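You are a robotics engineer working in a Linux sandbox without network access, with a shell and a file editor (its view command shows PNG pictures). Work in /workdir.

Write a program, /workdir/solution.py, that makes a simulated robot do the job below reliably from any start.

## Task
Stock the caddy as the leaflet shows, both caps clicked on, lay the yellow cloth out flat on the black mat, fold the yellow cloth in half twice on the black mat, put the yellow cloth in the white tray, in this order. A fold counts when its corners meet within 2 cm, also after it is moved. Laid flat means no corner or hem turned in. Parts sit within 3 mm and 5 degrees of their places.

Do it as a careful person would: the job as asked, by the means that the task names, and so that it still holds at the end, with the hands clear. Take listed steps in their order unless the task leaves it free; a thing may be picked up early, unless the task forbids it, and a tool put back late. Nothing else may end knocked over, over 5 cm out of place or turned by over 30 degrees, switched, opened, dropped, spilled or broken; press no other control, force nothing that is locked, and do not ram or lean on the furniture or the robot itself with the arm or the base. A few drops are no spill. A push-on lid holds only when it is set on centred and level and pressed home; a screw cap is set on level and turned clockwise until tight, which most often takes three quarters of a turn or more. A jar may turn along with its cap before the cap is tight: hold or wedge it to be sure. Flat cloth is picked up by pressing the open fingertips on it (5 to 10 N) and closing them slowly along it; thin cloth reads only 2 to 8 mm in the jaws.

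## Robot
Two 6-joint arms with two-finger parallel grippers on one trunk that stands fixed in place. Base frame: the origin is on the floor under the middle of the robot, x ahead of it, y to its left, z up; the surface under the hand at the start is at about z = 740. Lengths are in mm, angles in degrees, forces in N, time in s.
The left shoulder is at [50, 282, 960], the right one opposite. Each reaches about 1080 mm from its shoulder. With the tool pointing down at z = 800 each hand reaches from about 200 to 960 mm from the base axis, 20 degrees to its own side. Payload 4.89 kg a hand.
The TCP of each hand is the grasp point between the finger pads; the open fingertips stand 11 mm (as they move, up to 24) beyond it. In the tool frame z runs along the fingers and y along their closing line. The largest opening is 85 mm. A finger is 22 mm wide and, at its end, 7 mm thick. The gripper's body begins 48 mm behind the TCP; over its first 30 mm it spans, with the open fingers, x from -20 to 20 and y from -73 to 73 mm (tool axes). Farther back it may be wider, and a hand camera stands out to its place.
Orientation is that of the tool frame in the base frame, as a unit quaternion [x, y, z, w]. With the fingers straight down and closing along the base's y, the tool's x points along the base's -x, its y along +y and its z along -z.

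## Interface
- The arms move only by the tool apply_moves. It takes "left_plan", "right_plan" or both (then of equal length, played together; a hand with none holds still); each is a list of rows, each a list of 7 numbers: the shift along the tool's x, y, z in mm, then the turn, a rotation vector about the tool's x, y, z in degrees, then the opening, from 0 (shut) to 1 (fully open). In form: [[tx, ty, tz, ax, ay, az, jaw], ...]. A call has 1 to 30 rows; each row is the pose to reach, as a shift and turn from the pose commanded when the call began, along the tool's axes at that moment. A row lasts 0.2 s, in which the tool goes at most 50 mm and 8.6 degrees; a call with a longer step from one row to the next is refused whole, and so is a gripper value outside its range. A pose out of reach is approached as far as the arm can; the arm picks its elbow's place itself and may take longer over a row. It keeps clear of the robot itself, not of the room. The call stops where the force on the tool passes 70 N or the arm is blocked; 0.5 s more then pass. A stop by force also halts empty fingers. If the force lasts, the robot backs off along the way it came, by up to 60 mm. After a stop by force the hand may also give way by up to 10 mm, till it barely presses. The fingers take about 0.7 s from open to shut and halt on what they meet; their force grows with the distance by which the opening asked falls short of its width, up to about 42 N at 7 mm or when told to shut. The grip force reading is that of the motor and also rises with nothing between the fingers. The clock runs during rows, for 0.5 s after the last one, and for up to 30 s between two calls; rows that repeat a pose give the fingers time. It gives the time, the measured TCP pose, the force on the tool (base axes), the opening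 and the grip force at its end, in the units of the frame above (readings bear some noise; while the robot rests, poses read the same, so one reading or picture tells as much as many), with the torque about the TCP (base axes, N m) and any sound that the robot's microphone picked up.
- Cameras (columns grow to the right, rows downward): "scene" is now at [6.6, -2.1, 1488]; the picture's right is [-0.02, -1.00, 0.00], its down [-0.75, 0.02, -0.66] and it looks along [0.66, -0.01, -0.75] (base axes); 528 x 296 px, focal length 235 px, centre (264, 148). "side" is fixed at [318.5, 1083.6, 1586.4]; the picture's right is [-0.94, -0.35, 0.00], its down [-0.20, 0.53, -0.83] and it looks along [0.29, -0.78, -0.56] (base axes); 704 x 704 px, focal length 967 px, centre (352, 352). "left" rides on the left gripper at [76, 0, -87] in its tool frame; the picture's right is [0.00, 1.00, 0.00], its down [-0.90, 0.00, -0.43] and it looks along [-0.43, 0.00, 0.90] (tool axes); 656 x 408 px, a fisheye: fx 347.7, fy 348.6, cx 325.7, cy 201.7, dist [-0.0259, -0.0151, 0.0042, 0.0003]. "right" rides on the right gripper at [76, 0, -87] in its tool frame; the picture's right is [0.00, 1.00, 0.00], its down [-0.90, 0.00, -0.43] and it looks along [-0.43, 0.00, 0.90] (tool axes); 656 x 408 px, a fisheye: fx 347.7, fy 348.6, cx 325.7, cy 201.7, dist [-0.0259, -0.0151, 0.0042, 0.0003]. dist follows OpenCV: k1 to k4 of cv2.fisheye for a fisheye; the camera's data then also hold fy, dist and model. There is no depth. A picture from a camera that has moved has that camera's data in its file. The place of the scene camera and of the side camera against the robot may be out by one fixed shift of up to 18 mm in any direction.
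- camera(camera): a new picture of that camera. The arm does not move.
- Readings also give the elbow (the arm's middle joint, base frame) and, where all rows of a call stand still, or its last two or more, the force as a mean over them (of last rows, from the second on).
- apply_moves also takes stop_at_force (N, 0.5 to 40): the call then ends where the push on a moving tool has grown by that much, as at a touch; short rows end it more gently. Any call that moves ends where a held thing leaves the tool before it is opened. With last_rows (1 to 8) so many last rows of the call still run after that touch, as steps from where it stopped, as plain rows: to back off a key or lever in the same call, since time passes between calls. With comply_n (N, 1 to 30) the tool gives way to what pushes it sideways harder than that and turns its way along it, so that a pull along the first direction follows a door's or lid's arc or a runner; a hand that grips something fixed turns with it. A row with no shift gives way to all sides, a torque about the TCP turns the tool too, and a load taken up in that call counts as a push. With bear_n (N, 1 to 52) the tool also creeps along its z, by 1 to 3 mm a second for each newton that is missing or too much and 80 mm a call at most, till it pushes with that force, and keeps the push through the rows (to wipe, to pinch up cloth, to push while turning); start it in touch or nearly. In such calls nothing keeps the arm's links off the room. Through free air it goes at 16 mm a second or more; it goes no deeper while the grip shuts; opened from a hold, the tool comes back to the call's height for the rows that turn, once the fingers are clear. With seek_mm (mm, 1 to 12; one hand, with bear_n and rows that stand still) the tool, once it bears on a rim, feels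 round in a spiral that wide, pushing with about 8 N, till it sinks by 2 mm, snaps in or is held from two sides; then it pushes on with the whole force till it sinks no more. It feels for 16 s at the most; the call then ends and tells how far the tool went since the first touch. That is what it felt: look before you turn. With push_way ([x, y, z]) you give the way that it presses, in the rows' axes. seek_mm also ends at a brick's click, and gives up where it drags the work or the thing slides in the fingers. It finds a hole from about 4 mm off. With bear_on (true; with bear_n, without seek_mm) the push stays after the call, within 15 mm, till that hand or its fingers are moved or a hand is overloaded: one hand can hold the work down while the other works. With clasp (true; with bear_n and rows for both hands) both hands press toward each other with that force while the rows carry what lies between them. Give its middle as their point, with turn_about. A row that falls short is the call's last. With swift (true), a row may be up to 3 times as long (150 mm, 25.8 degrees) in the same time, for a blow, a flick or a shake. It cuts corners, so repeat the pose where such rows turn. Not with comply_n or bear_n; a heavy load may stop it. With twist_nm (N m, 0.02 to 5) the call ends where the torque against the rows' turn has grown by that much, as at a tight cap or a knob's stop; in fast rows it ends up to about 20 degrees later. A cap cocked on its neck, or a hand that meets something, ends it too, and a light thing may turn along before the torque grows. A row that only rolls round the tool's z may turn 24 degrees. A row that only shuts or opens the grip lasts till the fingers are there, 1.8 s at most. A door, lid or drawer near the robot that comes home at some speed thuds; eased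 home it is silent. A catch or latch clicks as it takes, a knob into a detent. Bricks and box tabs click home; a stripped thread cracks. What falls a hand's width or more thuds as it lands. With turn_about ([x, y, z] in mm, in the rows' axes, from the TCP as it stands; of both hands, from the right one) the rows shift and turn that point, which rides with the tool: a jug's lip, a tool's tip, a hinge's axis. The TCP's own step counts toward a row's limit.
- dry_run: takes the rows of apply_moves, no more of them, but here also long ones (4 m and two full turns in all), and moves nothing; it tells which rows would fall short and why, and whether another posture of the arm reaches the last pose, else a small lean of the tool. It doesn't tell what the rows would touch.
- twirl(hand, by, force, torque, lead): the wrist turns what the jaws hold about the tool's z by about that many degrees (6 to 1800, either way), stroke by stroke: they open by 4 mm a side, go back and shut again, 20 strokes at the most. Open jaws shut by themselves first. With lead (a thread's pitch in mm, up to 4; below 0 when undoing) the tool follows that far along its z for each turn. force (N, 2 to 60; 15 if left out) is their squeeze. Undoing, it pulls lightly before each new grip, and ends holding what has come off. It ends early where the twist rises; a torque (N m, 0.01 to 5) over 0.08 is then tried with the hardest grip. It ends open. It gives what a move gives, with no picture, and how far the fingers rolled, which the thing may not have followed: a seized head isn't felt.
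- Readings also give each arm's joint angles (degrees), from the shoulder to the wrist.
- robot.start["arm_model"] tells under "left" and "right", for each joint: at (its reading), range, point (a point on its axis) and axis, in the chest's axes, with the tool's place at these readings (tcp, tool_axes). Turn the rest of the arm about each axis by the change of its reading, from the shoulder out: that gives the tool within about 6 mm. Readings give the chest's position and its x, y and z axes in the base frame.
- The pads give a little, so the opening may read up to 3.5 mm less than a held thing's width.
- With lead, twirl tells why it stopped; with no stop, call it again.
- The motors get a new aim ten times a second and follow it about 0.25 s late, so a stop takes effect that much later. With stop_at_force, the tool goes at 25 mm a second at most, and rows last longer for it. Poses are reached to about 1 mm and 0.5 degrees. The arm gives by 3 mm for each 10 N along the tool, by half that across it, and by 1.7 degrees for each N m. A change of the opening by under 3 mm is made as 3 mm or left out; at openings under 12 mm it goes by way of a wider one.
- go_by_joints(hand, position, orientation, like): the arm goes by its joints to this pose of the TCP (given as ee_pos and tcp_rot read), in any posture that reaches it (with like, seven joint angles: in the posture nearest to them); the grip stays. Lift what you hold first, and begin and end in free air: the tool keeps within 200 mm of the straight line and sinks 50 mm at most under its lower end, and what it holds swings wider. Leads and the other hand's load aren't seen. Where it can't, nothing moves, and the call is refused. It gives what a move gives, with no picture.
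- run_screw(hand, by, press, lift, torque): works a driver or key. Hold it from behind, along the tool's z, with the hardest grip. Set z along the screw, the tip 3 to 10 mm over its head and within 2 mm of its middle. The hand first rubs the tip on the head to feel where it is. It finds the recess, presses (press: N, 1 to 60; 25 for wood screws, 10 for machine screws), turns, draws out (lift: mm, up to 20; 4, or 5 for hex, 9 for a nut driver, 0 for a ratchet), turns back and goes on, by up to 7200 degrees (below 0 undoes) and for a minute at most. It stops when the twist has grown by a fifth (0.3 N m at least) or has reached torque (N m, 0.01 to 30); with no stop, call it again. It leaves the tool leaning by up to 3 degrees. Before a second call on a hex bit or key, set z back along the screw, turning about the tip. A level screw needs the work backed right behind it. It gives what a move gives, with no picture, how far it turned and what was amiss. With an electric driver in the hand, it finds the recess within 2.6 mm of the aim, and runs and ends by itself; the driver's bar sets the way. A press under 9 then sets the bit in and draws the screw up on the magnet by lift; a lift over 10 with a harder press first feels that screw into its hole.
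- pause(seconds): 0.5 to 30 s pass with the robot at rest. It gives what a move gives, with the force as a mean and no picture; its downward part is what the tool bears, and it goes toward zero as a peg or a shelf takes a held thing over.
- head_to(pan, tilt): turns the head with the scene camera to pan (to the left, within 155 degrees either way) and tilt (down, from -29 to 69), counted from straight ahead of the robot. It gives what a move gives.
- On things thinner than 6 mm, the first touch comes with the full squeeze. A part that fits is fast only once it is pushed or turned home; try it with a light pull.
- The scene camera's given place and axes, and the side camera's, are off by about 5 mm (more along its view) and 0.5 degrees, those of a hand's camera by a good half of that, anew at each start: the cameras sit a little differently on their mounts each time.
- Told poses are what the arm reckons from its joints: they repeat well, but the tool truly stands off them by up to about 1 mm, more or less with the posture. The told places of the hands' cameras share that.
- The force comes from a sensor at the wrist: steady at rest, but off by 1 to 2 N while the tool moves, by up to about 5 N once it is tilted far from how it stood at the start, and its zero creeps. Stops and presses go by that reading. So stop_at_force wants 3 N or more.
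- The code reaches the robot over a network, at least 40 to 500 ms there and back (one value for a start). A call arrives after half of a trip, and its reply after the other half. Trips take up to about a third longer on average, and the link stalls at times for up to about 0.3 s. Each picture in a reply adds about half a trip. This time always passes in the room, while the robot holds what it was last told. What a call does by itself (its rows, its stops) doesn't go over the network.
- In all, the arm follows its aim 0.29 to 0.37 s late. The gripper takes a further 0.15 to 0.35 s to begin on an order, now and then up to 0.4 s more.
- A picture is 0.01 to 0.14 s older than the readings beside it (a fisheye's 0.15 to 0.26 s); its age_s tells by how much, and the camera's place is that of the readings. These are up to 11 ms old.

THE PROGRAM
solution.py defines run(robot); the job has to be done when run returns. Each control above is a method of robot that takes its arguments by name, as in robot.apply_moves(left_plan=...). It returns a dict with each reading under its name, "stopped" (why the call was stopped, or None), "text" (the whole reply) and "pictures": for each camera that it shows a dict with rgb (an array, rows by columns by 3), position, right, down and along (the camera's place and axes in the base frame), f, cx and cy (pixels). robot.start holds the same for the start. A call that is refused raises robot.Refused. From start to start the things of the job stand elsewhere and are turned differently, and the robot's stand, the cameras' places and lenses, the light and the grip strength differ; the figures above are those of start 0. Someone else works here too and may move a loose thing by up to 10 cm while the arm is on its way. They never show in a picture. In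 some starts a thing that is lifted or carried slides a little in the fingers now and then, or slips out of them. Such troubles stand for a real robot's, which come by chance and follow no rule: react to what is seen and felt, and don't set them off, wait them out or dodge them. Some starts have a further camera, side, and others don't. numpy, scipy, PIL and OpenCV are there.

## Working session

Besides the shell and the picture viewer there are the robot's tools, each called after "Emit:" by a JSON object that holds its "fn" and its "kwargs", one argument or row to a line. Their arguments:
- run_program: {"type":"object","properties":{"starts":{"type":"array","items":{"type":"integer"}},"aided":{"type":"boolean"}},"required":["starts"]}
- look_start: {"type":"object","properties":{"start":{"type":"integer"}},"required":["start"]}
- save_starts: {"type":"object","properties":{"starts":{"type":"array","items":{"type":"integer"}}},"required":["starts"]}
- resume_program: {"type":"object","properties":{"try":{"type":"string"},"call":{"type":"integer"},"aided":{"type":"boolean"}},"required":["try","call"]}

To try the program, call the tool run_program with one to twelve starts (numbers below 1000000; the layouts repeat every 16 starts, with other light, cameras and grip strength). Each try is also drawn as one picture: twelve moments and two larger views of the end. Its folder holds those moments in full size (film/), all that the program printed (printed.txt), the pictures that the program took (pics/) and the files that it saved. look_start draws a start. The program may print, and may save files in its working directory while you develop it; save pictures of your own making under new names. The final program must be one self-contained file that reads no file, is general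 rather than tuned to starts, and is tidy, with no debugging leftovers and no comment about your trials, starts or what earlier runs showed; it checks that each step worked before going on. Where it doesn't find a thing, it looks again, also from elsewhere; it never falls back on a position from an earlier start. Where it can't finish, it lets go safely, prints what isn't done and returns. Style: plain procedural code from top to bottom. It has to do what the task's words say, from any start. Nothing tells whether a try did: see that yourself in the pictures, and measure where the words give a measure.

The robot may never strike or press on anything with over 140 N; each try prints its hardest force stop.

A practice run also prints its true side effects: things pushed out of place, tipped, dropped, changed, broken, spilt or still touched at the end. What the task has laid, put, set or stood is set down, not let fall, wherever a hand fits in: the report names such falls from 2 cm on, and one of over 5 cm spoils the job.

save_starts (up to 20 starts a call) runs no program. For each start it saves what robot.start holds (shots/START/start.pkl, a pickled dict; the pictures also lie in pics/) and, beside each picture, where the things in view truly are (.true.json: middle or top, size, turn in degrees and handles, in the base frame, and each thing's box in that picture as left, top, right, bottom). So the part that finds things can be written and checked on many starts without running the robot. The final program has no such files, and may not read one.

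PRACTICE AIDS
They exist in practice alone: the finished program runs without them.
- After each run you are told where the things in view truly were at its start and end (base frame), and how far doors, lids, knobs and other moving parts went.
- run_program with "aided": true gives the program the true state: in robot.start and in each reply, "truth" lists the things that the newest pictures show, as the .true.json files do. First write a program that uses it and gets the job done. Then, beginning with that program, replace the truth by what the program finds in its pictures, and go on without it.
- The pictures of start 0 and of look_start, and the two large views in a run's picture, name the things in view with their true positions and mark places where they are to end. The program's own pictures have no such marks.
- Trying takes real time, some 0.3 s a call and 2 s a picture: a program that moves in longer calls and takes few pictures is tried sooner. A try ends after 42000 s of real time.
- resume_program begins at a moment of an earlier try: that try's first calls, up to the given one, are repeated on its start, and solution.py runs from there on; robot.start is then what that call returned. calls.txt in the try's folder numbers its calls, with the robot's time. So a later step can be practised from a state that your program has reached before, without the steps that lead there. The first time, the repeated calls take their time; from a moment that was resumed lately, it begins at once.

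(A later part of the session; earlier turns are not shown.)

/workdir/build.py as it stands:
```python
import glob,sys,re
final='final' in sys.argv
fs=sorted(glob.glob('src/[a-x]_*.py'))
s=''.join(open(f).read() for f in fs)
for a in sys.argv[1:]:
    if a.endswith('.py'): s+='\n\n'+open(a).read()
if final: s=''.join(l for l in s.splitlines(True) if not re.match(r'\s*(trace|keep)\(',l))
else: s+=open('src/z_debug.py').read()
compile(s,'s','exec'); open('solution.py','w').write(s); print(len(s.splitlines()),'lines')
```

```bash
cd /workdir; cat src/a_head.py src/b_motion.py src/x_main.py src/z_debug.py
```

```text
"""Stock the cleaning caddy, then lay the yellow cloth flat, fold it twice and put it in the tray."""
import cv2
import numpy as np
from scipy.optimize import least_squares
from scipy.spatial.transform import Rotation

TABLE = 740.0
MAT = 742.0
UP = np.array([0.0, 0.0, 1.0])
HANDS = ("left", "right")
SIDE = {"left": 1, "right": -1}
ARM_BASE = {hand: np.array([60.0, 420.0 * side]) for hand, side in SIDE.items()}
WRIST_OFFSET = 133.0
FULL = 85.0  # widest opening of the jaws
CAMERA = np.array([76.0, 0.0, -87.0])  # place of a hand's camera in its tool frame

now = {}    # the latest readings
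asked = {}  # the opening last asked of each hand, mm
mount = {}  # how each hand's camera sits off its told place: shift in mm, turn in degrees
neutral = {}  # the mat's colour in each hand's camera, which all other colours are judged against


class Stuck(Exception):
    """A step of the job can't be finished."""


# ---------------------------------------------------------------- geometry

def unit(v):
    v = np.asarray(v, float)
    return v / np.maximum(np.linalg.norm(v, axis=-1, keepdims=True), 1e-9)


def length(v):
    return np.linalg.norm(v, axis=-1)


def heading(v):
    return np.degrees(np.arctan2(v[1], v[0]))


def toward(angle):
    a = np.radians(angle)
    return np.stack([np.cos(a), np.sin(a)], -1)


def wrap(angle, period=360):
    return (angle + period / 2) % period - period / 2


def at(xy, z):
    """Points with the given plan position at height z."""
    xy = np.asarray(xy, float)[..., :2]
    return np.concatenate([xy, np.broadcast_to(z, xy.shape[:-1])[..., None]], -1)


def turn(rotvec):
    return Rotation.from_rotvec(np.array(rotvec, float), degrees=True).as_matrix()


def rotvec(matrix):
    return Rotation.from_matrix(matrix).as_rotvec(degrees=True)


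def swing(a, b):
    """The shortest turn that takes direction a to direction b."""
    axis = np.cross(a, b)
    return turn(unit(axis) * np.degrees(np.arctan2(length(axis), np.dot(a, b))))


def down(yaw, pitch=0.0):
    """Tool pointing down. Its camera looks toward yaw, and a negative pitch leans the fingers that way."""
    return turn(UP * yaw) @ turn([0, pitch, 0]) @ np.diag([-1.0, 1.0, -1.0])


def middle_yaw(hand, place):
    """The yaw at which the wrist is in the middle of its range when the tool points down at this place."""
    out = np.asarray(place)[:2] - ARM_BASE[hand]
    return heading(out) + SIDE[hand] * np.degrees(np.arcsin(min(1, WRIST_OFFSET / length(out))))


def lean_and_yaw(hand, place, axes):
    lean = swing(-UP, axes[:, 2])
    middle = middle_yaw(hand, place)
    return np.r_[rotvec(lean), middle + wrap(heading(-(lean.T @ axes)[:, 0]) - middle)]


def overreach(hand, place, pointing=-UP):
    """By how much a place of the TCP, with the fingers pointing this way, is out of reach."""
    return length(place - 265 * (pointing + UP) - at(ARM_BASE[hand], 670)) - 912


def tip(opening):
    """How far the fingertips stand beyond the TCP."""
    return np.sqrt(57.15 ** 2 - (opening / 2 - 5.8) ** 2) - 32.8


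def ramp(value, zero, one):
    return np.clip((value - zero) / (one - zero), 0, 1)


# ---------------------------------------------------------------- moving

def pose(hand, readings=now):
    return np.array(readings[hand + "_ee_pos"], float), Rotation.from_quat(readings[hand + "_tcp_rot"]).as_matrix()


def note(reply):
    now.clear()
    now.update(reply)


def fell_short(reply):
    return any("approached as far" in key for key in reply)


def as_rows(path, place, axes):
    return [[*map(float, (p - place) @ axes), *map(float, rotvec(axes.T @ a)), float(w / FULL)] for p, a, w in path]


def play(robot, paths, **options):
    """Run one path of (place, axes, opening) a hand. True if it ran to its end."""
    for first in range(0, len(next(iter(paths.values()))), 30):
        plans = {hand + "_plan": as_rows(path[first:first + 30], *(path[first - 1][:2] if first else pose(hand)))
                 for hand, path in paths.items()}
        asked.update({hand: path[:first + 30][-1][2] for hand, path in paths.items()})
        note(robot.apply_moves(**plans, **options))
        if now["stopped"] or fell_short(now):
            return False
    return True


def go_through(robot, ways, step=45, ease=1, settle=0, **options):
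    """Take each hand through its list of goals (place, axes, opening); what is None or left out stays as it is."""
    knots, openings = {}, dict(asked)
    for hand, goals in ways.items():
        state = [*pose(hand), asked[hand]]
        knots[hand] = []
        for goal in [(), *goals]:
            state = [old if new is None else new for old, new in zip(state, (*goal, None, None, None))]
            knots[hand].append(np.r_[state[0], lean_and_yaw(hand, *state[:2])])
        openings[hand] = state[2]
    spans = np.diff(list(knots.values()), axis=1)
    rows = np.maximum(length(spans[..., :3]) / step, (length(spans[..., 3:6]) + np.abs(spans[..., 6])) / 8.2).max(0)
    times = np.r_[0, np.cumsum(rows + 1e-6)]
    count = int(np.ceil(times[-1]))
    ticks = times[-1] * np.r_[np.cumsum(np.convolve(np.ones(count) / count, np.ones(ease) / ease)), np.ones(settle)]
    paths = {}
    for hand in ways:
        states = np.transpose([np.interp(ticks, times, column) for column in np.transpose(knots[hand])])
        paths[hand] = [(v[:3], turn(v[3:6]) @ down(v[6]), openings[hand]) for v in states]
    return play(robot, paths, **options)


def go_all(robot, goals, **options):
    return go_through(robot, {hand: [goal] for hand, goal in goals.items()}, **options)


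def go(robot, hand, place=None, axes=None, opening=None, **options):
    return go_all(robot, {hand: (place, axes, opening)}, **options)


def shift(robot, hand, by, **options):
    return go(robot, hand, pose(hand)[0] + by, **options)


def rise(robot, hands, z, **options):
    low = {hand: (at(pose(hand)[0], z),) for hand in hands if pose(hand)[0][2] < z - 3}
    return not low or go_all(robot, low, **options)


def jaws(robot, hands, opening):
    return play(robot, {hand: [(*pose(hand), opening)] for hand in hands})


def park(robot, hands):
    rise(robot, hands, 900)
    go_all(robot, {hand: ([430, 440 * SIDE[hand], 1000], down(0), FULL) for hand in hands})



# ---------------------------------------------------------------- the job

def empty_hands(robot, mat):
    """Set down whatever the hands hold and take them clear."""
    if any(holds(name) for name in PARTS):
        spot = on_mat(mat, *FREE_SPOT)
        rise(robot, ["left"], 940)
        go(robot, "left", at(spot, 940))
        come_down(robot, at(spot, MAT + 25), CARRY)
        let_go(robot)
    leave_cloth(robot, mat, [hand for hand in HANDS if has_cloth(hand)])
    park(robot, HANDS)


def run(robot):
    note(robot.start)
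    for hand in HANDS:
        asked[hand], mount[hand] = FULL, np.zeros(6)
    mat, undone = None, ["stocking the caddy", "laying out the cloth, folding it and putting it in the tray"]
    try:
        park(robot, ["right"])
        mat = find_mat(robot, "left")
        caddy = stock_caddy(robot, mat)
        undone.pop(0)
        park(robot, ["left"])
        find_mat(robot, "right")
        fold_and_put_away(robot, mat, caddy)
        print("Done.")
    except (Stuck, robot.Refused) as trouble:
        print("Stopped: %s. Not done: %s." % (trouble, "; ".join(undone)))
    try:
        empty_hands(robot, mat)
    except robot.Refused as trouble:
        print("The hands could not be taken clear:", trouble)


import pickle as _pk, time as _time, sys as _sys
np.set_printoptions(precision=2, suppress=True, linewidth=220)
_log = []
_n = [0]
_C = []
def _w(*a):
    with open('log.txt', 'a') as f: f.write(' '.join('%.2f' % x if isinstance(x, (float, np.floating)) else str(x).replace('\n', '') for x in a) + '\n')
def trace(*a): _w('  #', *a)
def keep(name, obj):
    if name == 'outline' and _C:
        c = np.array(_C[0]['own_corners']); _w('  # TRUE', c.astype(int).tolist(), _C[0]['lies_open'], _C[0]['top_z'], 'CENTRE', *((obj[1].min(0) + obj[1].max(0)) / 2 if obj[1] is not None else (0, 0)), 'gaps', sorted(round(float(length(c[i] - c[j]))) for i in range(4) for j in range(i)))
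    if name == 'outline' and obj[1] is not None:
        views, o = obj; c = (o.min(0) + o.max(0)) / 2; g = at(plan_grid(c - 230, c + 230, 1.0)[:460, :460], MAT + 2)
        w = [shown(v, g) * unit(v['position'] - g)[..., 2] ** 16 + 1e-12 for v in views]
        im = (sum(a[..., None] * sample(v['rgb'], project(v, g)) for a, v in zip(w, views)) / sum(w)[..., None]).astype(np.uint8)
        for p in o[::3]: cv2.circle(im, tuple(np.round(p - c + 230).astype(int)[::-1].tolist()), 0, (255, 0, 0), -1)
        cv2.imwrite('o%03d.png' % _n[0], im[::-1, ::-1, ::-1])
_T0 = _time.time()
LIMIT = 4200
class _Spy:
    def __init__(self, robot): self.r = robot; self.start = robot.start; self.Refused = robot.Refused; self.T = {}
    def __getattr__(self, name):
        f = getattr(self.r, name)
        def call(**k):
            if _time.time() - _T0 > LIMIT: raise Stuck('time')
            t0 = _time.time(); r = f(**k); _n[0] += 1
            fr = _sys._getframe(1); names = []
            while fr and fr.f_code.co_name != 'run': names.append(fr.f_code.co_name); fr = fr.f_back
            who = '/'.join([n for n in names if n not in ('play', 'go_all', 'go', 'look', 'look_from')][:2][::-1])
            if name == 'camera':
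                p = r['pictures'][k['camera']]
                _pk.dump((dict(p, rgb=None), r.get('truth'), {a: b for a, b in now.items() if a not in ('pictures', 'arm_model')}, dict(mount), dict(neutral)), open('%03d_%s.pkl' % (_n[0], k['camera']), 'wb'))
                new = []
                for t in r.get('truth') or []:
                    if t['name'] == 'yellow cloth': _C[:] = [t]; v = (np.array(t['own_corners']).astype(int).tolist(), t['lies_open'], t['top_z'])
                    elif 'tilt' in t: v = ([int(x) for x in t['centre']], t['tilt'])
                    else: continue
                    if self.T.get(t['name']) != v: new.append((t['name'], *v))
                    self.T[t['name']] = v
                _w(_n[0], 'CAM', k['camera'], who, *new)
            elif name != 'dry_run':
                hs = [h for h in HANDS if h + '_plan' in k] or HANDS
                _w(_n[0], who, len(k.get(hs[0] + '_plan', [])), 't%.0f' % r['time_s'], '%.0fs' % (_time.time() - t0),
                   *['%s %s F%s w%s g%.0f' % (h[0], r[h + '_ee_pos'], [round(x) for x in r[h + '_force']], r[h + '_width'], r[h + '_finger_force']) for h in hs],
                   (r['stopped'] or '')[11:75], r.get('heard', ''), *[a[:40] for a in r if 'approached' in a or 'meet' in a])
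            return r
        return call
_run = run
def run(robot):
    t0 = _time.time()
    _run(_Spy(robot))
    _w('real time', _time.time() - t0)
```

```bash
cd /workdir; cat src/f_outline.py src/g_handle.py src/h_edge.py
```

```text
# ---------------------------------------------------------------- seeing the cloth

CLOTH = 290.0  # the length of its sides


def left_of(v):
    return np.stack([-v[..., 1], v[..., 0]], -1)


def area_of(outline):
    return cv2.contourArea(np.float32(outline), True)


def depth_in(outline, point):
    """How far a point lies inside an outline; negative outside."""
    return cv2.pointPolygonTest(np.float32(outline), (float(point[0]), float(point[1])), True)


def trace_outline(views, low, high, z=MAT + 2):
    """The cloth's outline in plan, anticlockwise with a point every 2 mm, and whether all of it was in view."""
    grid = at(plan_grid(low, high, 1.5), z)
    seen = sum(shown(view, grid) for view in views)
    weights = [shown(view, grid) * unit(view["position"] - grid)[..., 2] ** 16 for view in views]
    yellow = sum(w * colour_at(view, "yellow", grid) for w, view in zip(weights, views)) / (sum(weights) + 1e-12)
    blobs = cv2.findContours(np.uint8(cv2.GaussianBlur(yellow, (0, 0), 0.7).T > 0.5), cv2.RETR_EXTERNAL, cv2.CHAIN_APPROX_NONE)[0]
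    cells = max(blobs, key=cv2.contourArea)[:, 0] if blobs else None
    if cells is None or cv2.contourArea(cells) < 900:
        return None, False
    whole = (cv2.erode(np.uint8(seen > 0.5), np.ones((7, 7)))[tuple(cells.T)] == 0).sum() < 4
    points = np.mean([np.roll(grid[tuple(cells.T)][:, :2], k, 0) for k in (-1, 0, 1)], 0)
    points = points if area_of(points) > 0 else points[::-1]
    along = np.r_[0, np.cumsum(length(np.diff(points, axis=0)))]
    return np.transpose([np.interp(np.arange(0, along[-1], 2), along, column) for column in points.T]), whole


def see_cloth(robot, mat, hand="right"):
    """The cloth's outline, from as many views as it takes to see all of it."""
    views, outline = [], None
    for x, y, pitch in ((-170, 50 * SIDE[hand], 5), (-10, 70 * SIDE[hand], 0), (50, -330, -12), (-170, -330, 5), (-60, 150, -10)):
        if hand == "right" or y > -200:
            rise(robot, [hand], 900)
            views.append(look_from(robot, hand, at(on_mat(mat, x, y), 1170), 0, pitch))
            outline, whole = trace_outline(views, mat[0][:2] - [330, 600], mat[0][:2] + [560, 450])
            if whole and len(views) > 1:
                break
    if outline is None:
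        raise Stuck("the yellow cloth was not found")
    trace("outline", len(views), whole, area_of(outline) / CLOTH ** 2, in_mat(mat, outline).min(0), in_mat(mat, outline).max(0))
    keep("outline", (views, outline))
    return outline


def corners_of(outline):
    """The outline's sharp corners: their index, place, the ways of the sides before and after, and their angle."""
    before, after = np.roll(outline, 18, 0) - outline, np.roll(outline, -18, 0) - outline
    angles = (heading(before.T) - heading(after.T)) % 360
    sharpest = angles <= np.min([np.roll(angles, k) for k in range(-12, 13)], 0)
    corners = []
    for i in np.flatnonzero(sharpest & (angles < 128)):
        sides = [outline[(i + way * np.arange(6, 31)) % len(outline)] for way in (-1, 1)]
        back, ahead = (unit(side[-8:].mean(0) - side[:8].mean(0)) for side in sides)
        corners.append(dict(index=i, place=outline[i], back=back, ahead=ahead, angle=(heading(back) - heading(ahead)) % 360))
    return corners


def stretch_of(outline, first, last):
    return outline[np.arange(first, first + (last - first) % len(outline) + 1) % len(outline)]


def quad_of(outline):
    """The corners, anticlockwise, of the four-sided figure whose sides best follow the outline."""
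    corners = cv2.boxPoints(cv2.minAreaRect(np.float32(outline))).astype(float)
    corners = corners if area_of(corners) > 0 else corners[::-1]
    ends = [length(outline - corner).argmin() for corner in corners]
    lines = []
    for k in range(4):
        side = stretch_of(outline, ends[k], ends[(k + 1) % 4])
        if len(side) < 20:
            return corners
        way, point = cv2.fitLine(np.float32(side[4:-4]), cv2.DIST_HUBER, 0, 0.01, 0.01).reshape(2, 2)
        lines.append(np.r_[left_of(way), -left_of(way) @ point])
    meets = np.cross(np.roll(lines, 1, 0), lines)
    return meets[:, :2] / meets[:, 2:] if np.abs(meets[:, 2]).min() > 0.5 else corners


def quad_toward(outline, way):
    """The outline's four corners, anticlockwise, beginning with the two that lie farthest back along a way."""
    quad = quad_of(outline)
    return np.roll(quad, -((quad + np.roll(quad, -1, 0)) @ way).argmin(), 0)


def sides_of(quad):
    return length(np.roll(quad, -1, 0) - quad)


def turned_in(outline):
    """How far the worst corner or hem falls short of the outline's four-sided figure."""
    quad = quad_of(outline)
    hems = np.linspace(quad, np.roll(quad, -1, 0), 21)[4:-4].reshape(-1, 2)
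    trace("flat?", area_of(outline) / CLOTH ** 2, sides_of(quad), max(-depth_in(outline, p) for p in hems), np.array([-depth_in(outline, p) for p in quad]))
    return max(-depth_in(outline, point) for point in [*quad, *hems])


def on_the_mat(mat, outline):
    return outside_box(in_mat(mat, outline), *MAT_HALF).max() < -3


def lies_flat(outline, leeway=12):
    """Whether the whole cloth is spread out, with no corner or hem turned in. A tip that curls up looks a little short."""
    return turned_in(outline) < leeway and area_of(outline) > 0.96 * CLOTH ** 2 and sides_of(quad_of(outline)).min() > CLOTH - leeway


def lies_folded(outline, folds):
    """Whether the outline is that of the cloth folded in half so often. Layers that are askew make it too large."""
    quad = quad_of(outline)
    halves = CLOTH / 2 + 3
    surplus = np.sort(sides_of(quad)) - [halves, halves, *[CLOTH if folds == 1 else halves] * 2]
    ragged = max(abs(depth_in(quad, point)) for point in outline)
    blunt = max(-depth_in(outline, corner) for corner in quad)
    trace("folded?", folds, surplus, ragged, blunt)
    return -20 < surplus.min() and surplus.max() < 18 and ragged < 16 and blunt < 20


def still_there(view, outline, place):
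    """Whether the cloth near a place still lies as the outline has it."""
    spots = plan_grid(place[:2] - 70, place[:2] + 71, 10).reshape(-1, 2)
    depths = np.array([depth_in(outline, spot) for spot in spots])
    telling = (np.abs(depths) > 12) & (shown(view, at(spots, MAT)) > 0.9)
    agree = ((colour_at(view, "yellow", at(spots, MAT)) > 0.4) == (depths > 0))[telling]
    trace("still there", agree.mean(), len(agree))
    return agree.sum() >= 0.8 * len(agree)


# ---------------------------------------------------------------- handling the cloth

TRAY_HALF = 102.5
TRAY_RIM = 764.0
BITE = 42.0  # how much cloth a pinch gathers into the jaws


def tray_pattern(xy):
    out = outside_box(xy, TRAY_HALF, TRAY_HALF)
    return np.where((out > -30) & (out < 12), -np.sign(out), 0)


def tray_in(views, near):
    """The middle of the tray's rim and its axes, or None if the views don't show it near that place."""
    spot, yaw, score = match_plan(views, "white", TRAY_RIM, near - 280, near + 280, tray_pattern, 170, range(-44, 46, 2), 3)
    trace("tray", spot, yaw, score)
    return (at(spot, TRAY_RIM), turn(UP * yaw)) if score > 0.5 else None


def find_tray(robot, mat):
    for x, y in ((-70, -365), (-130, -440), (20, -300)):
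        spot = on_mat(mat, x, y)
        for _ in range(2):
            rise(robot, ["right"], 900)
            tray = tray_in([look_from(robot, "right", at(spot, 1120), 0, 22)], spot)
            if tray is None:
                break
            if length(tray[0][:2] - spot) < 50:
                return tray
            spot = tray[0][:2]
    raise Stuck("the white tray was not found")


def off_caddy(room, points):
    return outside_box(in_mat(room["caddy"], points), *CADDY_HALF)


def awkwardness(room, hand, points):
    """How far points lie out of a hand's reach, off the table or too near to what stands on it."""
    x, y = in_mat(room["mat"], points).T
    off_rim = np.abs(outside_box(in_mat(room["tray"], points), TRAY_HALF, TRAY_HALF))
    limits = [overreach(hand, at(points, 840)), -MAT_HALF[0] + 12 - x, x - np.where(y > -330, 220, 300), -480 - y,
              4 * (30 - off_rim), 4 * (60 - off_caddy(room, points))]
    return np.maximum(limits, 0).sum(0)


def fingertips(hand):
    place, axes = pose(hand)
    return place + axes[:, 2] * tip(0)


def tips_at(point, yaw, lean=(0.0, 0.0)):
    """The pose with the shut fingertips at a point and the hand leaning toward lean, whose length is in degrees."""
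    axes = turn(at(left_of(np.asarray(lean, float)), 0)) @ down(yaw)
    return point - axes[:, 2] * tip(0), axes


def grip_at(room, anchor, outward, liked=50):
    """A way to set the fingers on the cloth: the inner one at anchor, the outer one outward of it, and the yaw."""
    yaw = liked + wrap(heading(outward) + 90 - liked, 180)
    room_for_camera = [off_caddy(room, anchor + 20 * outward + side * CAMERA[0] * toward(yaw)) for side in (-1, 1)]
    return anchor, outward, yaw + 180 * (room_for_camera[0] < min(35, room_for_camera[1]))


def stance(grip, opening, z, drop):
    """The goal that has the inner fingertip over the grip's anchor at height z, and the outer one lower by drop."""
    anchor, outward, yaw = grip
    axes = tips_at(np.zeros(3), yaw, outward * np.degrees(drop / max(opening + 7, 23)))[1]
    return at(anchor, z) - axes[:, 2] * tip(opening) + axes[:, 1] * np.sign(axes[:2, 1] @ outward) * opening / 2, axes, opening


def hover(robot, grips, opening, drop):
    """Bring the fingers down to just over the cloth. True if nothing was in the way."""
    high = 900 if any(length(pose(hand)[0][:2] - grip[0]) > 90 for hand, grip in grips.items()) else 830
    rise(robot, grips, high)
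    ways = {hand: [stance(grip, opening, z, drop) for z in (high - 25, high - 35, MAT + 50)] for hand, grip in grips.items()}
    if not go_through(robot, ways, settle=1):
        return False
    go_all(robot, {hand: stance(grip, opening, MAT + 12, drop) for hand, grip in grips.items()}, step=5, stop_at_force=6)
    return all(pose(hand)[0][2] - tip(opening) < MAT + 18 for hand in grips)


def press_cloth(robot, hands, force):
    """Bear on the cloth till the fingertips have flattened it and sink no further."""
    for rows in (9, 4, 4, 4, 4):
        before = {hand: pose(hand)[0][2] for hand in hands}
        play(robot, {hand: [(*pose(hand), asked[hand])] * rows for hand in hands}, bear_n=force)
        if all(before[hand] - pose(hand)[0][2] < 0.6 and now[hand + "_force"][2] > force / 2 for hand in hands):
            break


def work_fingers(robot, grips, openings, drop):
    """Press the fingers on the cloth and take them through these openings, while the inner ones stay in their places."""
    first = openings[0]
    press_cloth(robot, grips, 7)
    levels = {hand: pose(hand)[0][2] - stance(grip, first, 0, drop)[0][2] for hand, grip in grips.items()}
    trace("levels", np.array(list(levels.values())) - MAT)
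    play(robot, {hand: [stance(grip, opening, levels[hand], drop) for opening in openings] for hand, grip in grips.items()}, bear_n=7)


def has_cloth(hand):
    return asked[hand] == 0 and now[hand + "_width"] > 0.1


def pinch(robot, outline, grips, drop=0.5):
    """Gather the cloth outward of each anchor into the jaws. True if all hands then hold it."""
    todo, opening = grips, BITE
    for _ in range(2):
        if not hover(robot, todo, opening, drop):
            return False
        if todo is grips and not all(still_there(look(robot, hand), outline, grip[0]) for hand, grip in grips.items()):
            return False
        work_fingers(robot, todo, [*np.linspace(opening, 12, int(opening / 6)), 0, 0, 0, 0], drop)
        go_all(robot, {hand: (pose(hand)[0] + 12 * UP,) for hand in todo}, step=5)
        keep("shot", [look(robot, hand) for hand in todo])
        todo = {hand: (anchor - 8 * outward, outward, yaw) for hand, (anchor, outward, yaw) in todo.items() if not has_cloth(hand)}
        opening += 12
        if not todo:
            break
    return all(has_cloth(hand) for hand in grips)


def lift_off(robot, hands, z=830):
    """Raise open hands clear of the cloth. Cloth that drops off a finger stops the move, which is then taken up again."""
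    for _ in range(3):
        if rise(robot, hands, z, step=20):
            break


def through(stations):
    """The way of each hand through stations that give the goals of all."""
    return {hand: [station[hand] for station in stations] for hand in stations[0]}


def carry(robot, ways, **options):
    """Take the cloth through way points. True if the hands got there and still hold it."""
    return go_through(robot, ways, **options) and all(has_cloth(hand) for hand in ways)


def leave_cloth(robot, mat, hands):
    """Bring whatever cloth these hands may hold down to the table, open them and lift them clear."""
    shut = [hand for hand in hands if asked[hand] == 0]
    if shut:
        over_table = {hand: pose(hand)[0] + mat[1][:, 0] * max(0, -195 - in_mat(mat, fingertips(hand))[0]) for hand in shut}
        go_all(robot, {hand: (at(place, min(place[2], 860)),) for hand, place in over_table.items()}, ease=2)
        go_all(robot, {hand: (at(place, min(place[2], 790)),) for hand, place in over_table.items()}, step=5, stop_at_force=5)
        jaws(robot, shut, 50)
    lift_off(robot, hands, 900)


# ---------------------------------------------------------------- taking the cloth at the table's edge
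# A pinch from above would crease the hems and could miss a layer, so the jaws take all layers by their faces.

TABLE_EDGE = -MAT_HALF[0] - 10  # in the mat's frame
OVERHANG = 22.0
TILT = 35.0  # how far the hands lean toward the robot to get under it
SCOOP = (-34, -26, -16, -5, 11), (-4, -5, -9, -7, 1)  # the lower fingertip's way up past the edge: its z and its x
TOW_POINT = 46.0  # how far inside its leading side the cloth is pressed when it is towed


def side_by_side(middle, yaw, lean, span=100.0):
    """Poses of both hands back to back, with their fingertips either side of a point, leaning back from yaw."""
    left = at(toward(yaw + 90), 0)
    poses = {}
    for hand, side in SIDE.items():
        axes = turn(-lean * left) @ tips_at(middle, yaw - 90 * side, max(16 - span / 10, -6) * side * left[:2])[1]
        poses[hand] = middle + span / 2 * side * left - axes[:, 2] * tip(0), axes
    return poses


def cramped(poses):
    """Whether a wrist would come too near to its own shoulder."""
    return any(length((place - 265 * axes[:, 2])[:2] - ARM_BASE[hand]) < 292 for hand, (place, axes) in poses.items())


def lane_of(mat):
    """The stretch of the table's edge, in the mat's frame, at which the cloth is taken."""
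    roomy = [y for y in range(-70, 131, 5)
             if not cramped(side_by_side(at(on_mat(mat, TABLE_EDGE - OVERHANG, y), MAT), heading(mat[1][:, 0]), TILT))]
    if not roomy:
        raise Stuck("there is no room for the hands at the table's edge")
    return roomy[0], min(roomy[-1], roomy[0] + 80)


def tow(robot, outline, tracks, opening=66.0, holder=None):
    """Press the fingertips on the cloth and slide it, all its layers as one, through each hand's places and yaws."""
    grips = {hand: (place - opening / 2 * toward(yaw + 90), toward(yaw + 90), yaw) for hand, ((place, yaw), *_) in tracks.items()}
    *_, hand = tracks
    if not (hover(robot, grips, opening, 0) and still_there(look(robot, hand), outline, grips[hand][0])):
        return False
    press_cloth(robot, grips, 6 if holder else 10)
    ways = {hand: [(at(place, pose(hand)[0][2] - 1.5 * bool(holder)), down(yaw)) for place, yaw in track] for hand, track in tracks.items()}
    if not holder:
        return go_through(robot, ways, step=14, settle=1, bear_n=10)
    ways[holder] = [(pose(holder)[0] + at(place - tracks[hand][0][0], 0),) for place, _ in tracks[hand]]
    return go_through(robot, ways, step=14, settle=1)


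def tow_to_edge(robot, room, outline, quad):
    """Turn the quad's first side toward the robot and bring it over the table's edge. True if the hands got there.

    Limp cloth follows only where it is pressed: the open cloth at both near corners, the folded strip at both ends.
    """
    mat, (width, extent) = room["mat"], sides_of(quad)[:2]
    first = heading(quad[0] - quad[1]) - 90
    by, reach = wrap(heading(mat[1][:, 0]) - first), extent / 2 - TOW_POINT
    if width > 220:
        spots, drift = {"left": (-reach, 100, 0), "right": (-reach, -100, 0)}, 0
    elif extent > 220:
        spots, drift = {"left": (-reach, 0, 0), "right": (reach, 0, 180)}, -by
    else:
        spots, drift = {"right": (-reach, 0, 0)}, by
    x, y = in_mat(mat, quad.mean(0))
    back, aside = x - (TABLE_EDGE - OVERHANG + extent / 2), np.clip(y + drift, *room["lane"]) - y
    course = [(on_mat(mat, x - back * t ** 2, y + aside * t * (2 - t)), first + by * t) for t in np.linspace(0, 1, 10)]
    return tow(robot, outline, {hand: [(middle + ahead * toward(yaw) + left * toward(yaw + 90), yaw + twist) for middle, yaw in course]
                                for hand, (ahead, left, twist) in spots.items()})


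def take_by_faces(robot, mat, poses, thick=False, outline=None):
    """Get a finger of each hand under the overhang, raise it and shut the jaws on it. True if all hands then hold it.

    The poses have the shut fingertips at the table's edge.
    """
    def lower_tips_at(x, z, opening=80.0, wider=0):
        return {hand: (place + mat[1] @ [x, wider * SIDE[hand], z] + axes @ [0, np.sign(axes[2, 1]) * opening / 2, tip(0) - tip(opening)], axes, opening)
                for hand, (place, axes) in poses.items()}

    def creep(*spots):
        return go_through(robot, through([lower_tips_at(*spot) for spot in spots]), step=5, stop_at_force=6)

    rise(robot, poses, 900)
    if not go_through(robot, through([lower_tips_at(60, 110, wider=40), lower_tips_at(-32, 25)])):
        return False
    if outline is not None and not still_there(look(robot, "right"), outline, poses["right"][0]):
        return False
    if not creep((-28, -20)):
        return False
    creep((-26, -34), (-4, -34))
    keep("shot", [look(robot, hand) for hand in list(poses)[-1:]])
    # The upper fingertips keep close over the cloth, so that its corners can't flop over as they are raised.
    top, clear = (8, 20) if thick else (4, 7)
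    spots = [(np.interp(z, *SCOOP), z, np.clip((clear - z) / np.sin(np.radians(TILT)), 12, 80))
             for z in np.linspace(-34, top, 17)]
    if not play(robot, through([lower_tips_at(*spot) for spot in spots]), stop_at_force=8):
        jaws(robot, poses, 50)
        creep((-32, 25))
        return False
    play(robot, through([lower_tips_at(*spots[-1][:2], opening) for opening in [*np.arange(spots[-1][2] - 7, 12, -7), 0, 0, 0, 0, 0]]))
    keep("shot", [look(robot, hand) for hand in list(poses)[-1:]])
    return all(has_cloth(hand) for hand in poses)


def take_side(robot, mat, outline):
    """Take the side that overhangs the table's edge with both hands, next to its corners."""
    x, y = in_mat(mat, outline).T
    right, left = np.sort(y[np.abs(x - TABLE_EDGE - 5) < 5])[[0, -1]]
    folded = left - right < 220
    inset, span = (21, 100) if folded else (13, left - right - 26)
    poses = side_by_side(at(on_mat(mat, TABLE_EDGE, left - inset - span / 2), MAT), heading(mat[1][:, 0]), TILT, span)
    return take_by_faces(robot, mat, poses, folded, outline)


def side_to_take(mat, outline):
    """The cloth's corners, beginning with the side to take: the near one, or the left one if a fresh fold lies near."""
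    quad = quad_toward(outline, mat[1][:2, 0])
    width, extent = sides_of(quad)[:2]
    fresh_fold = extent < 220 and (width > 220 or in_mat(mat, quad[0])[0] > TABLE_EDGE + 60)
    return np.roll(quad, 1, 0) if fresh_fold else quad


def take_at_edge(robot, room, outline):
    """Bring a side of the cloth over the table's edge and take it. Gives where the cloth's corners lay, or None."""
    mat = room["mat"]
    quad = side_to_take(mat, outline)
    width, extent = sides_of(quad).reshape(2, 2).mean(0)
    for _ in range(5):
        # An overhang droops and a creased hem stands up, so the corners of that side are reckoned from the other two.
        quad[:2] = quad[:1:-1] + (extent if extent < 220 else CLOTH + 5) * unit(quad[:2].sum(0) - quad[2:].sum(0))
        overhang = TABLE_EDGE - in_mat(mat, quad[:2])[:, 0]
        trace("edge", overhang, in_mat(mat, quad[:2].mean(0))[1], room["lane"])
        if overhang.min() < OVERHANG - 9 or overhang.max() > OVERHANG + 12:
            if not tow_to_edge(robot, room, outline, quad):
                break
        elif take_side(robot, mat, outline):
            return quad
        outline = stand_back(robot, mat)
        quad = quad_toward(outline, mat[1][:2, 0])
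        if abs(sides_of(quad)[2] - width) > 20:
            break
    return None
```

```bash
cd /workdir; cat src/i_spread.py src/j_fold.py
```

```text
# ---------------------------------------------------------------- laying the cloth out

HANG = 320.0  # the height over the mat at which the cloth hangs clear of it
SLACK = 16.0
DIAGONAL = 368.0  # hands that can be farther apart than this hold opposite corners
BACK_TO_BACK = (-90, 90)  # the yaws of the hands with their cameras outward


def inward_at(outline, point):
    inward = unit(outline[length(outline - point) < 70].mean(0) - point)
    return inward if depth_in(outline, point + 40 * inward) > 8 else unit(outline.mean(0) - point)


def middle_of_hem(outline, tries):
    """A point well away from the corners, on a side that leads to a square one. It is another side at each try."""
    corners = sorted(corners_of(outline), key=lambda corner: abs(corner["angle"] - 90))
    start, way = corners[(tries - 1) // 4 % len(corners)]["index"] if corners else 0, (-1) ** tries
    steps = [(corner["index"] - start) * way % len(outline) for corner in corners]
    return outline[(start + way * min([130] + [step for step in steps if step > 40]) // 2) % len(outline)]


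def take_anywhere(robot, room, outline, tries):
    """Take the top layer with the right hand, clear of the corners, which a pinch would crease for good."""
    inward = np.array([inward_at(outline, point) for point in outline])
    awkward = awkwardness(room, "right", outline + 18 * inward)
    wanted = middle_of_hem(outline, tries) if tries else outline[(length(outline - outline.mean(0)) - 3 * awkward).argmax()]
    best = (length(outline - wanted) + 10 * awkward).argmin()
    trace("anywhere", in_mat(room["mat"], outline[best]), awkward[best])
    if awkward[best] > 25:
        return False
    # A fold that stands up can be taken without pressing on what lies under it. Folds stand higher toward the middle.
    places = [{"right": grip_at(room, outline[best] + depth * inward[best], -inward[best])} for depth in (64, 82, 100, 56)]
    for grips in places[:3]:
        if not (hover(robot, grips, 48, 0) and still_there(look(robot, "right"), outline, outline[best])):
            return False
        jaws(robot, grips, 0)
        shift(robot, "right", 12 * UP, step=5)
        keep("shot", [look(robot, "right")])
        if has_cloth("right"):
            return True
        jaws(robot, grips, 48)
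    return pinch(robot, outline, places[3], 0.3)


def tip_near(outline, point):
    """The outline's tip near a point, the way inward from it, and how far it strays from a plain square corner."""
    near = [corner["place"] for corner in corners_of(outline) if length(corner["place"] - point) < 30]
    point = min(near or [point], key=lambda place: length(place - point))
    around = outline[length(outline - point) < 40] - point
    inward = unit(around.mean(0))
    return point, inward, np.abs(np.abs(around @ left_of(inward)) - around @ inward - 3).max() / np.sqrt(2)


def farthest_tip(outline, held, ahead):
    return tip_near(outline, outline[length(outline - held).argmax()])


def hindmost_tip(outline, held, ahead):
    return tip_near(outline, outline[(outline @ ahead + np.maximum(length(outline - held) - CLOTH, 0)).argmin()])


def open_hem(outline, held, ahead):
    """The straightest stretch that faces the robot, off the farthest tip: its middle, the way inward, and how far it bends."""
    around = np.array([np.roll(outline, -k, 0) for k in range(-16, 17)])
    inward = left_of(unit(around[-1] - around[0]))
    bend = np.abs(((around - outline) * inward).sum(-1)).max(0)
    apart = length(outline - held)
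    limits = [50 * (0.45 - inward @ ahead), 215 - apart, apart - 335, 70 - length(outline - outline[apart.argmax()])]
    flaw = 5 * bend + np.maximum(limits, 0).sum(0)
    best = (flaw - 2 * inward @ ahead).argmin()
    return outline[best], inward[best], flaw[best]


def take_trailing(robot, room, hand, holder, find, leeway, yaw):
    """Tow a spot that trails behind the holder over the table's edge and take it there. True if the hand then holds it."""
    mat, held, ahead = room["mat"], fingertips(holder)[:2], room["mat"][1][:2, 0]
    go(robot, hand, opening=FULL, settle=1)
    view = look_from(robot, hand, at(on_mat(mat, -120, room["lane"][0] + 30 + 30 * SIDE[hand]), 1100), 0, 15)
    outline, _ = trace_outline([view], mat[0][:2] - [300, 330], mat[0][:2] + [200, 300])
    keep("outline", ([view], outline))
    if outline is None:
        return False
    point, inward, flaw = find(outline, held, ahead)
    first, by, y = heading(inward), wrap(heading(ahead) - heading(inward)), in_mat(mat, point)[1]
    trace("tip", in_mat(mat, point), length(point - held), by, flaw)
    if flaw > leeway or abs(by) > 70 or length(point - held) < 165 or awkwardness(room, hand, point + 40 * inward) > 8:
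        return False
    edge = on_mat(mat, TABLE_EDGE, np.clip(y, *room["lane"]))
    track = list(zip(np.linspace(point + 40 * inward, edge + (40 - OVERHANG) * ahead, 4), np.linspace(first, first + by, 4)))
    return (tow(robot, outline, {hand: track}, 20, holder)
            and take_by_faces(robot, mat, {hand: tips_at(at(edge, MAT), heading(ahead) + yaw, -TILT * ahead)}, True))


def lay_train(robot, room, hand, yaw, x):
    """Let the cloth hang from one hand and drag it across the mat as far as x, so that it trails out toward the robot."""
    mat, y, side = room["mat"], room["lane"][0] + 26, SIDE[hand]
    near, far = on_mat(mat, -235, y - 85 * side), on_mat(mat, min(x, 870 - mat[0][0]), y + 85 * side)
    lean = -45 * unit(far - ARM_BASE[hand])
    lift = [(at(pose(hand)[0], 930) + at(lean, 0),), tips_at(at(on_mat(mat, 60, y + 76 * side), MAT + 390), -side * yaw, lean),
            tips_at(at(near, MAT + 390), -side * yaw)]
    drag = [tips_at(at((far + near) / 2, MAT + 140), -side * yaw), tips_at(at(far, MAT + 45), -side * 90, lean / 4)]
    return carry(robot, {hand: lift}, step=35, ease=5, settle=2) and carry(robot, {hand: drag}, ease=2)


def take_from_train(robot, room, hand, holder, find, leeway):
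    """With the cloth in the holder alone, get a hold for the other hand at its far end. True if that worked."""
    for misses, (yaw, x) in enumerate(((30, 235), (120, 165), (-30, 235), (160, 130), (75, 235))):
        leave_cloth(robot, room["mat"], [hand])
        park(robot, [hand])
        if not lay_train(robot, room, holder, yaw, x):
            break
        if take_trailing(robot, room, hand, holder, find, leeway + misses, 90):
            return True
    return False


def between_hands(place, span, yaws, x, z, lean=0.0, toe=0.0):
    """Poses of both hands, side by side ahead of a place on the mat, toed in and leaning back."""
    ahead = heading(place[1][:, 0])
    return {hand: tips_at(at(on_mat(place, x, side * span / 2), MAT + z), ahead - side * toe + yaw, -lean * toward(ahead - side * toe))
            for (hand, side), yaw in zip(SIDE.items(), yaws)}


def span_now():
    return length(fingertips("left") - fingertips("right"))


def carry_between(robot, place, span, yaws, stations, **options):
    return carry(robot, through([between_hands(place, span, yaws, *station) for station in stations]), **options)


def hang_between(robot, place, yaws):
    """Lift the cloth by both hands, a little slack, and swing it round till it hangs across a place on the mat."""
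    left, right = fingertips("left"), fingertips("right")
    first, last = heading(left - right), heading(place[1][:, 1])
    ways = {hand: [] for hand in HANDS}
    for share, z in ((0, 70), (0.25, 180), (0.5, 250), (0.75, 300), (1, HANG)):
        middle = (1 - share) * (left + right)[:2] / 2 + share * place[0][:2]
        across = toward(first + share * wrap(last - first)) * (span_now() / 2 - SLACK / 2 * ramp(share, -0.1, 0.25))
        for hand, yaw in zip(HANDS, yaws):
            yaw = (1 - share) * lean_and_yaw(hand, *pose(hand))[3] + share * (last - 90 + yaw)
            ways[hand].append(tips_at(at(middle + SIDE[hand] * across, MAT + z), yaw))
    return carry(robot, ways, step=35, ease=4)


def draw_out(robot, place, yaws):
    """Lift the cloth and part the hands till it is taut. Gives how far apart they are then, or 0 if one has lost it."""
    if not hang_between(robot, place, yaws):
        return 0
    carry_between(robot, place, DIAGONAL + 12, yaws, [(0, HANG)], step=3, stop_at_force=3)
    trace("span", span_now())
    return span_now() * all(has_cloth(hand) for hand in HANDS)


def lay_down(robot, place, span, yaws, toe):
    """Lay the cloth that hangs by two corners down toward the robot, and slip the fingers out from under them."""
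    far = CLOTH / 2
    stations = [(far + 60, 310, 20, toe / 2), (far + 60, 290, 20, toe / 2), (90 - far, 45, 25, toe), (15 - far, 12, TILT, toe)]
    if carry_between(robot, place, span, yaws, stations, ease=3):
        keep("shot", [look(robot, hand) for hand in HANDS])
        jaws(robot, HANDS, 22)
        go_through(robot, {hand: [(pose(hand)[0] - at(back * unit(pose(hand)[1][:2, 2]), -up),) for back, up in ((24, 3), (30, 25))]
                           for hand in HANDS}, step=8)


def take_next_corner(robot, room, hand, holder, yaws, x, askew, leeway):
    """Drag the cloth away from the robot by both hands; then one of them lets go and takes the corner that trails.

    Behind hands that hold the ends of a diagonal two corners trail as one, so the hand then only lets go.
    """
    mat = room["mat"]
    course = at(on_mat(mat, x, room["lane"][0] + 20), MAT), turn(askew * UP) @ mat[1]
    drag = [(-190, 310), (-190, 255), (-60, 90), (115, 60, -askew / 2)]
    span = draw_out(robot, room["middle"], yaws)
    if not (span and carry_between(robot, course, 0.93 * span, yaws, drag, ease=3)):
        return False
    leave_cloth(robot, mat, [hand])
    return span < DIAGONAL and take_trailing(robot, room, hand, holder, hindmost_tip, leeway, -90 * SIDE[hand])


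def open_out(robot, room, leeway):
    """From the right hand's hold on any part of the cloth, get hold of two corners and lay it down by them.

    What trails farthest behind one hand is a corner. What then trails behind both is a neighbour of that corner.
    The first corner may be twisted, so the left hand changes over to the second one's other neighbour.
    After a miss it goes on from the hold that is left.
    """
    for leeway in leeway + np.arange(5):
        if not has_cloth("left") and not (has_cloth("right") and take_from_train(robot, room, "left", "right", farthest_tip, leeway)):
            return
        if not has_cloth("right") and not take_from_train(robot, room, "right", "left", open_hem, leeway):
            return
        if (take_next_corner(robot, room, "right", "left", (0, 0), -45, 0, leeway)
                and take_next_corner(robot, room, "left", "right", (0, 90), -5, -25, leeway)
                and 0 < draw_out(robot, room["middle"], (-90, -90)) < CLOTH):
            lay_down(robot, room["middle"], span_now() - 4, (-90, -90), 45)
            return


def near_hem_is_open(mat, outline):
    quad = quad_toward(outline, mat[1][:2, 0])
    hem = np.linspace(*quad[:2], 20)
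    return area_of(outline) > 0.8 * CLOTH ** 2 and sides_of(quad).min() > CLOTH - 25 and min(depth_in(outline, point) for point in hem) > -10


def spread_cloth(robot, room, outline):
    """Work on the cloth till it lies flat on the mat. Gives its outline."""
    relaid = False
    while not (lies_flat(outline, min(9 + 3 * room["tries"] + 2 * relaid, 20)) and on_the_mat(room["mat"], outline)):
        relaid = not relaid and near_hem_is_open(room["mat"], outline)
        if relaid:
            trace("DO hem")
            if take_at_edge(robot, room, outline) is not None and hang_between(robot, room["middle"], BACK_TO_BACK):
                lay_down(robot, room["middle"], span_now() + SLACK, BACK_TO_BACK, 0)
        elif room["tries"] < 12:
            trace("DO open")
            if take_anywhere(robot, room, outline, room["tries"]):
                open_out(robot, room, 7 + room["tries"])
            room["tries"] += 1
        else:
            raise Stuck("the cloth could not be laid out flat")
        outline = stand_back(robot, room["mat"])
    return outline


def stand_back(robot, mat):
    """Let go of the cloth and see how it lies."""
    leave_cloth(robot, mat, HANDS)
    park(robot, ["left"])
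    return see_cloth(robot, mat)


# ---------------------------------------------------------------- folding and putting away

# Where a corner comes to lie from the left and the right fingertips that let it go: ahead (besides the overhang) and left.
FIRST_LANDING = (9, 11), (1, -9)
SECOND_LANDING = (4, 17), (5, -19)


def corner_at(robot, hand, guess, outward):
    """Where a corner of the cloth lies by now, as the camera of a hand near it shows."""
    outline, _ = trace_outline([look(robot, hand)], guess - 70, guess + 70, MAT + 1)
    if outline is None:
        return guess
    corner = outline[(outline @ outward).argmax()]
    trace("corner", hand, corner, corner - guess)
    return corner if length(corner - guess) < 35 else guess


def fold_in_half(robot, room, outline):
    """One side goes over onto the opposite one. Past the top of the arc, each hand takes aim at its own corner."""
    quad = take_at_edge(robot, room, outline)
    if quad is None:
        return
    way, span = left_of(unit(quad[2] - quad[3])), span_now()
    starts = np.array([fingertips(hand)[:2] for hand in HANDS])
    overhang = TABLE_EDGE - in_mat(room["mat"], quad[:2])[:, :1]
    landing = overhang * way + np.array(FIRST_LANDING if span > 220 else SECOND_LANDING) @ [way, left_of(way)]
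    outward = np.array([side * left_of(way) for side in SIDE.values()])

    def arc(corners, angles):
        ends = corners - landing
        stations = []
        for a in angles:
            left, right = (starts + ends - np.cos(a) * (ends - starts)) / 2
            apart = min(length(left - right), span + 7 * (span > 220))
            middle = (left + right) / 2 if span > 220 else left + apart / 2 * unit(right - left)
            stations.append(side_by_side(at(middle, MAT + 11 + 70 * np.sin(a)), heading(left - right) - 90, np.interp(a, [0.7, 2.6], [TILT, -15]), apart))
        return carry(robot, through(stations), step=25, ease=2, settle=1)

    if arc(quad[:1:-1], np.linspace(0.35, 2.1, 6)):
        corners = np.array([corner_at(robot, *aim) for aim in zip(HANDS, quad[:1:-1], way + outward)])
        if arc(corners, np.linspace(2.45, np.pi, 3)):
            keep("shot", [look(robot, "right")])
            jaws(robot, HANDS, 45)


def over_tray(tray, x, z):
    """Poses of both hands over the tray, leaning toward the robot as their reach needs and their shoulders allow."""
    for lean in (25, 30, 20, 35, 15, 40, 10, 45, 5, 50, 0, 55, 60):
        poses = side_by_side(at(on_mat(tray, x, 0), MAT + z), heading(tray[1][:, 0]), lean)
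        if not cramped(poses) and all(overreach(hand, place, axes[:, 2]) < 0 for hand, (place, axes) in poses.items()):
            return poses
    raise Stuck("the white tray is out of reach")


def hang_over_tray(robot, room):
    """Lift the cloth and bring it over the tray, wherever that is by then. True if it hangs there."""
    mat = room["mat"]
    held = (fingertips("left") + fingertips("right")) / 2
    lift = [side_by_side(held + mat[1] @ [x, 0, z], heading(mat[1][:, 0]), lean) for x, z, lean in ((25, 70, 25), (100, 175, 15))]
    if not carry(robot, through(lift), step=25, ease=3):
        return False
    keep("shot", [look(robot, hand) for hand in HANDS])
    for _ in range(3):
        if not carry(robot, through([over_tray(room["tray"], 30, 185)]), step=25, ease=4, settle=2):
            return False
        before = room["tray"]
        room["tray"] = tray_in([look(robot, hand) for hand in HANDS], before[0][:2]) or before
        if length(room["tray"][0] - before[0]) < 15:
            break
    return True


def put_away(robot, room, outline):
    """Take the folded cloth by its hems, let it hang, and lay it into the tray with its crease first."""
    room["tray"] = find_tray(robot, room["mat"])
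    if take_at_edge(robot, room, outline) is not None and hang_over_tray(robot, room):
        laying = [over_tray(room["tray"], x, z) for x, z in ((74, 160), (74, 120), (8, 82), (-25, 44), (-37, 14))]
        if carry(robot, through(laying), step=15, ease=3):
            jaws(robot, HANDS, 36)
            away = [room["tray"][1] @ [x, 0, z] for x, z in ((-20, 3), (-30, 30), (-10, 90))]
            go_through(robot, {hand: [(pose(hand)[0] + step,) for step in away] for hand in HANDS}, step=10)


def in_tray(tray, outline):
    return outside_box(in_mat(tray, outline), TRAY_HALF, TRAY_HALF).max() < -1


def fold_and_put_away(robot, mat, caddy):
    """Each step is judged by how the cloth lies after it. After a spoilt one the cloth is laid out afresh."""
    lane = lane_of(mat)
    middle = at(on_mat(mat, np.clip(620 - mat[0][0], -60, 45), lane[0] + 20), MAT), mat[1]
    room = dict(mat=mat, caddy=caddy, tray=find_tray(robot, mat), lane=lane, middle=middle, tries=0)
    outline, folds = see_cloth(robot, mat), 0
    for _ in range(24):
        if folds == 0:
            outline = spread_cloth(robot, room, outline)
        trace("DO", ["fold1", "fold2", "tray"][folds])
        if folds < 2:
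            fold_in_half(robot, room, outline)
        else:
            put_away(robot, room, outline)
        outline = stand_back(robot, mat)
        if folds < 2 and lies_folded(outline, folds + 1) and on_the_mat(mat, outline):
            folds += 1
        elif not (folds and lies_folded(outline, folds)):
            folds = 0
        elif in_tray(room["tray"], outline):
            return
    raise Stuck("the cloth could not be folded and put in the tray")
```

```bash
cd /workdir; cp -r src src_old9; python3 build.py final; grep -n "trace(\|keep(\|truth\|open(" solution.py | head
```

```text
1726 lines
1555:def near_hem_is_open(mat, outline):
1565:        relaid = not relaid and near_hem_is_open(room["mat"], outline)
```

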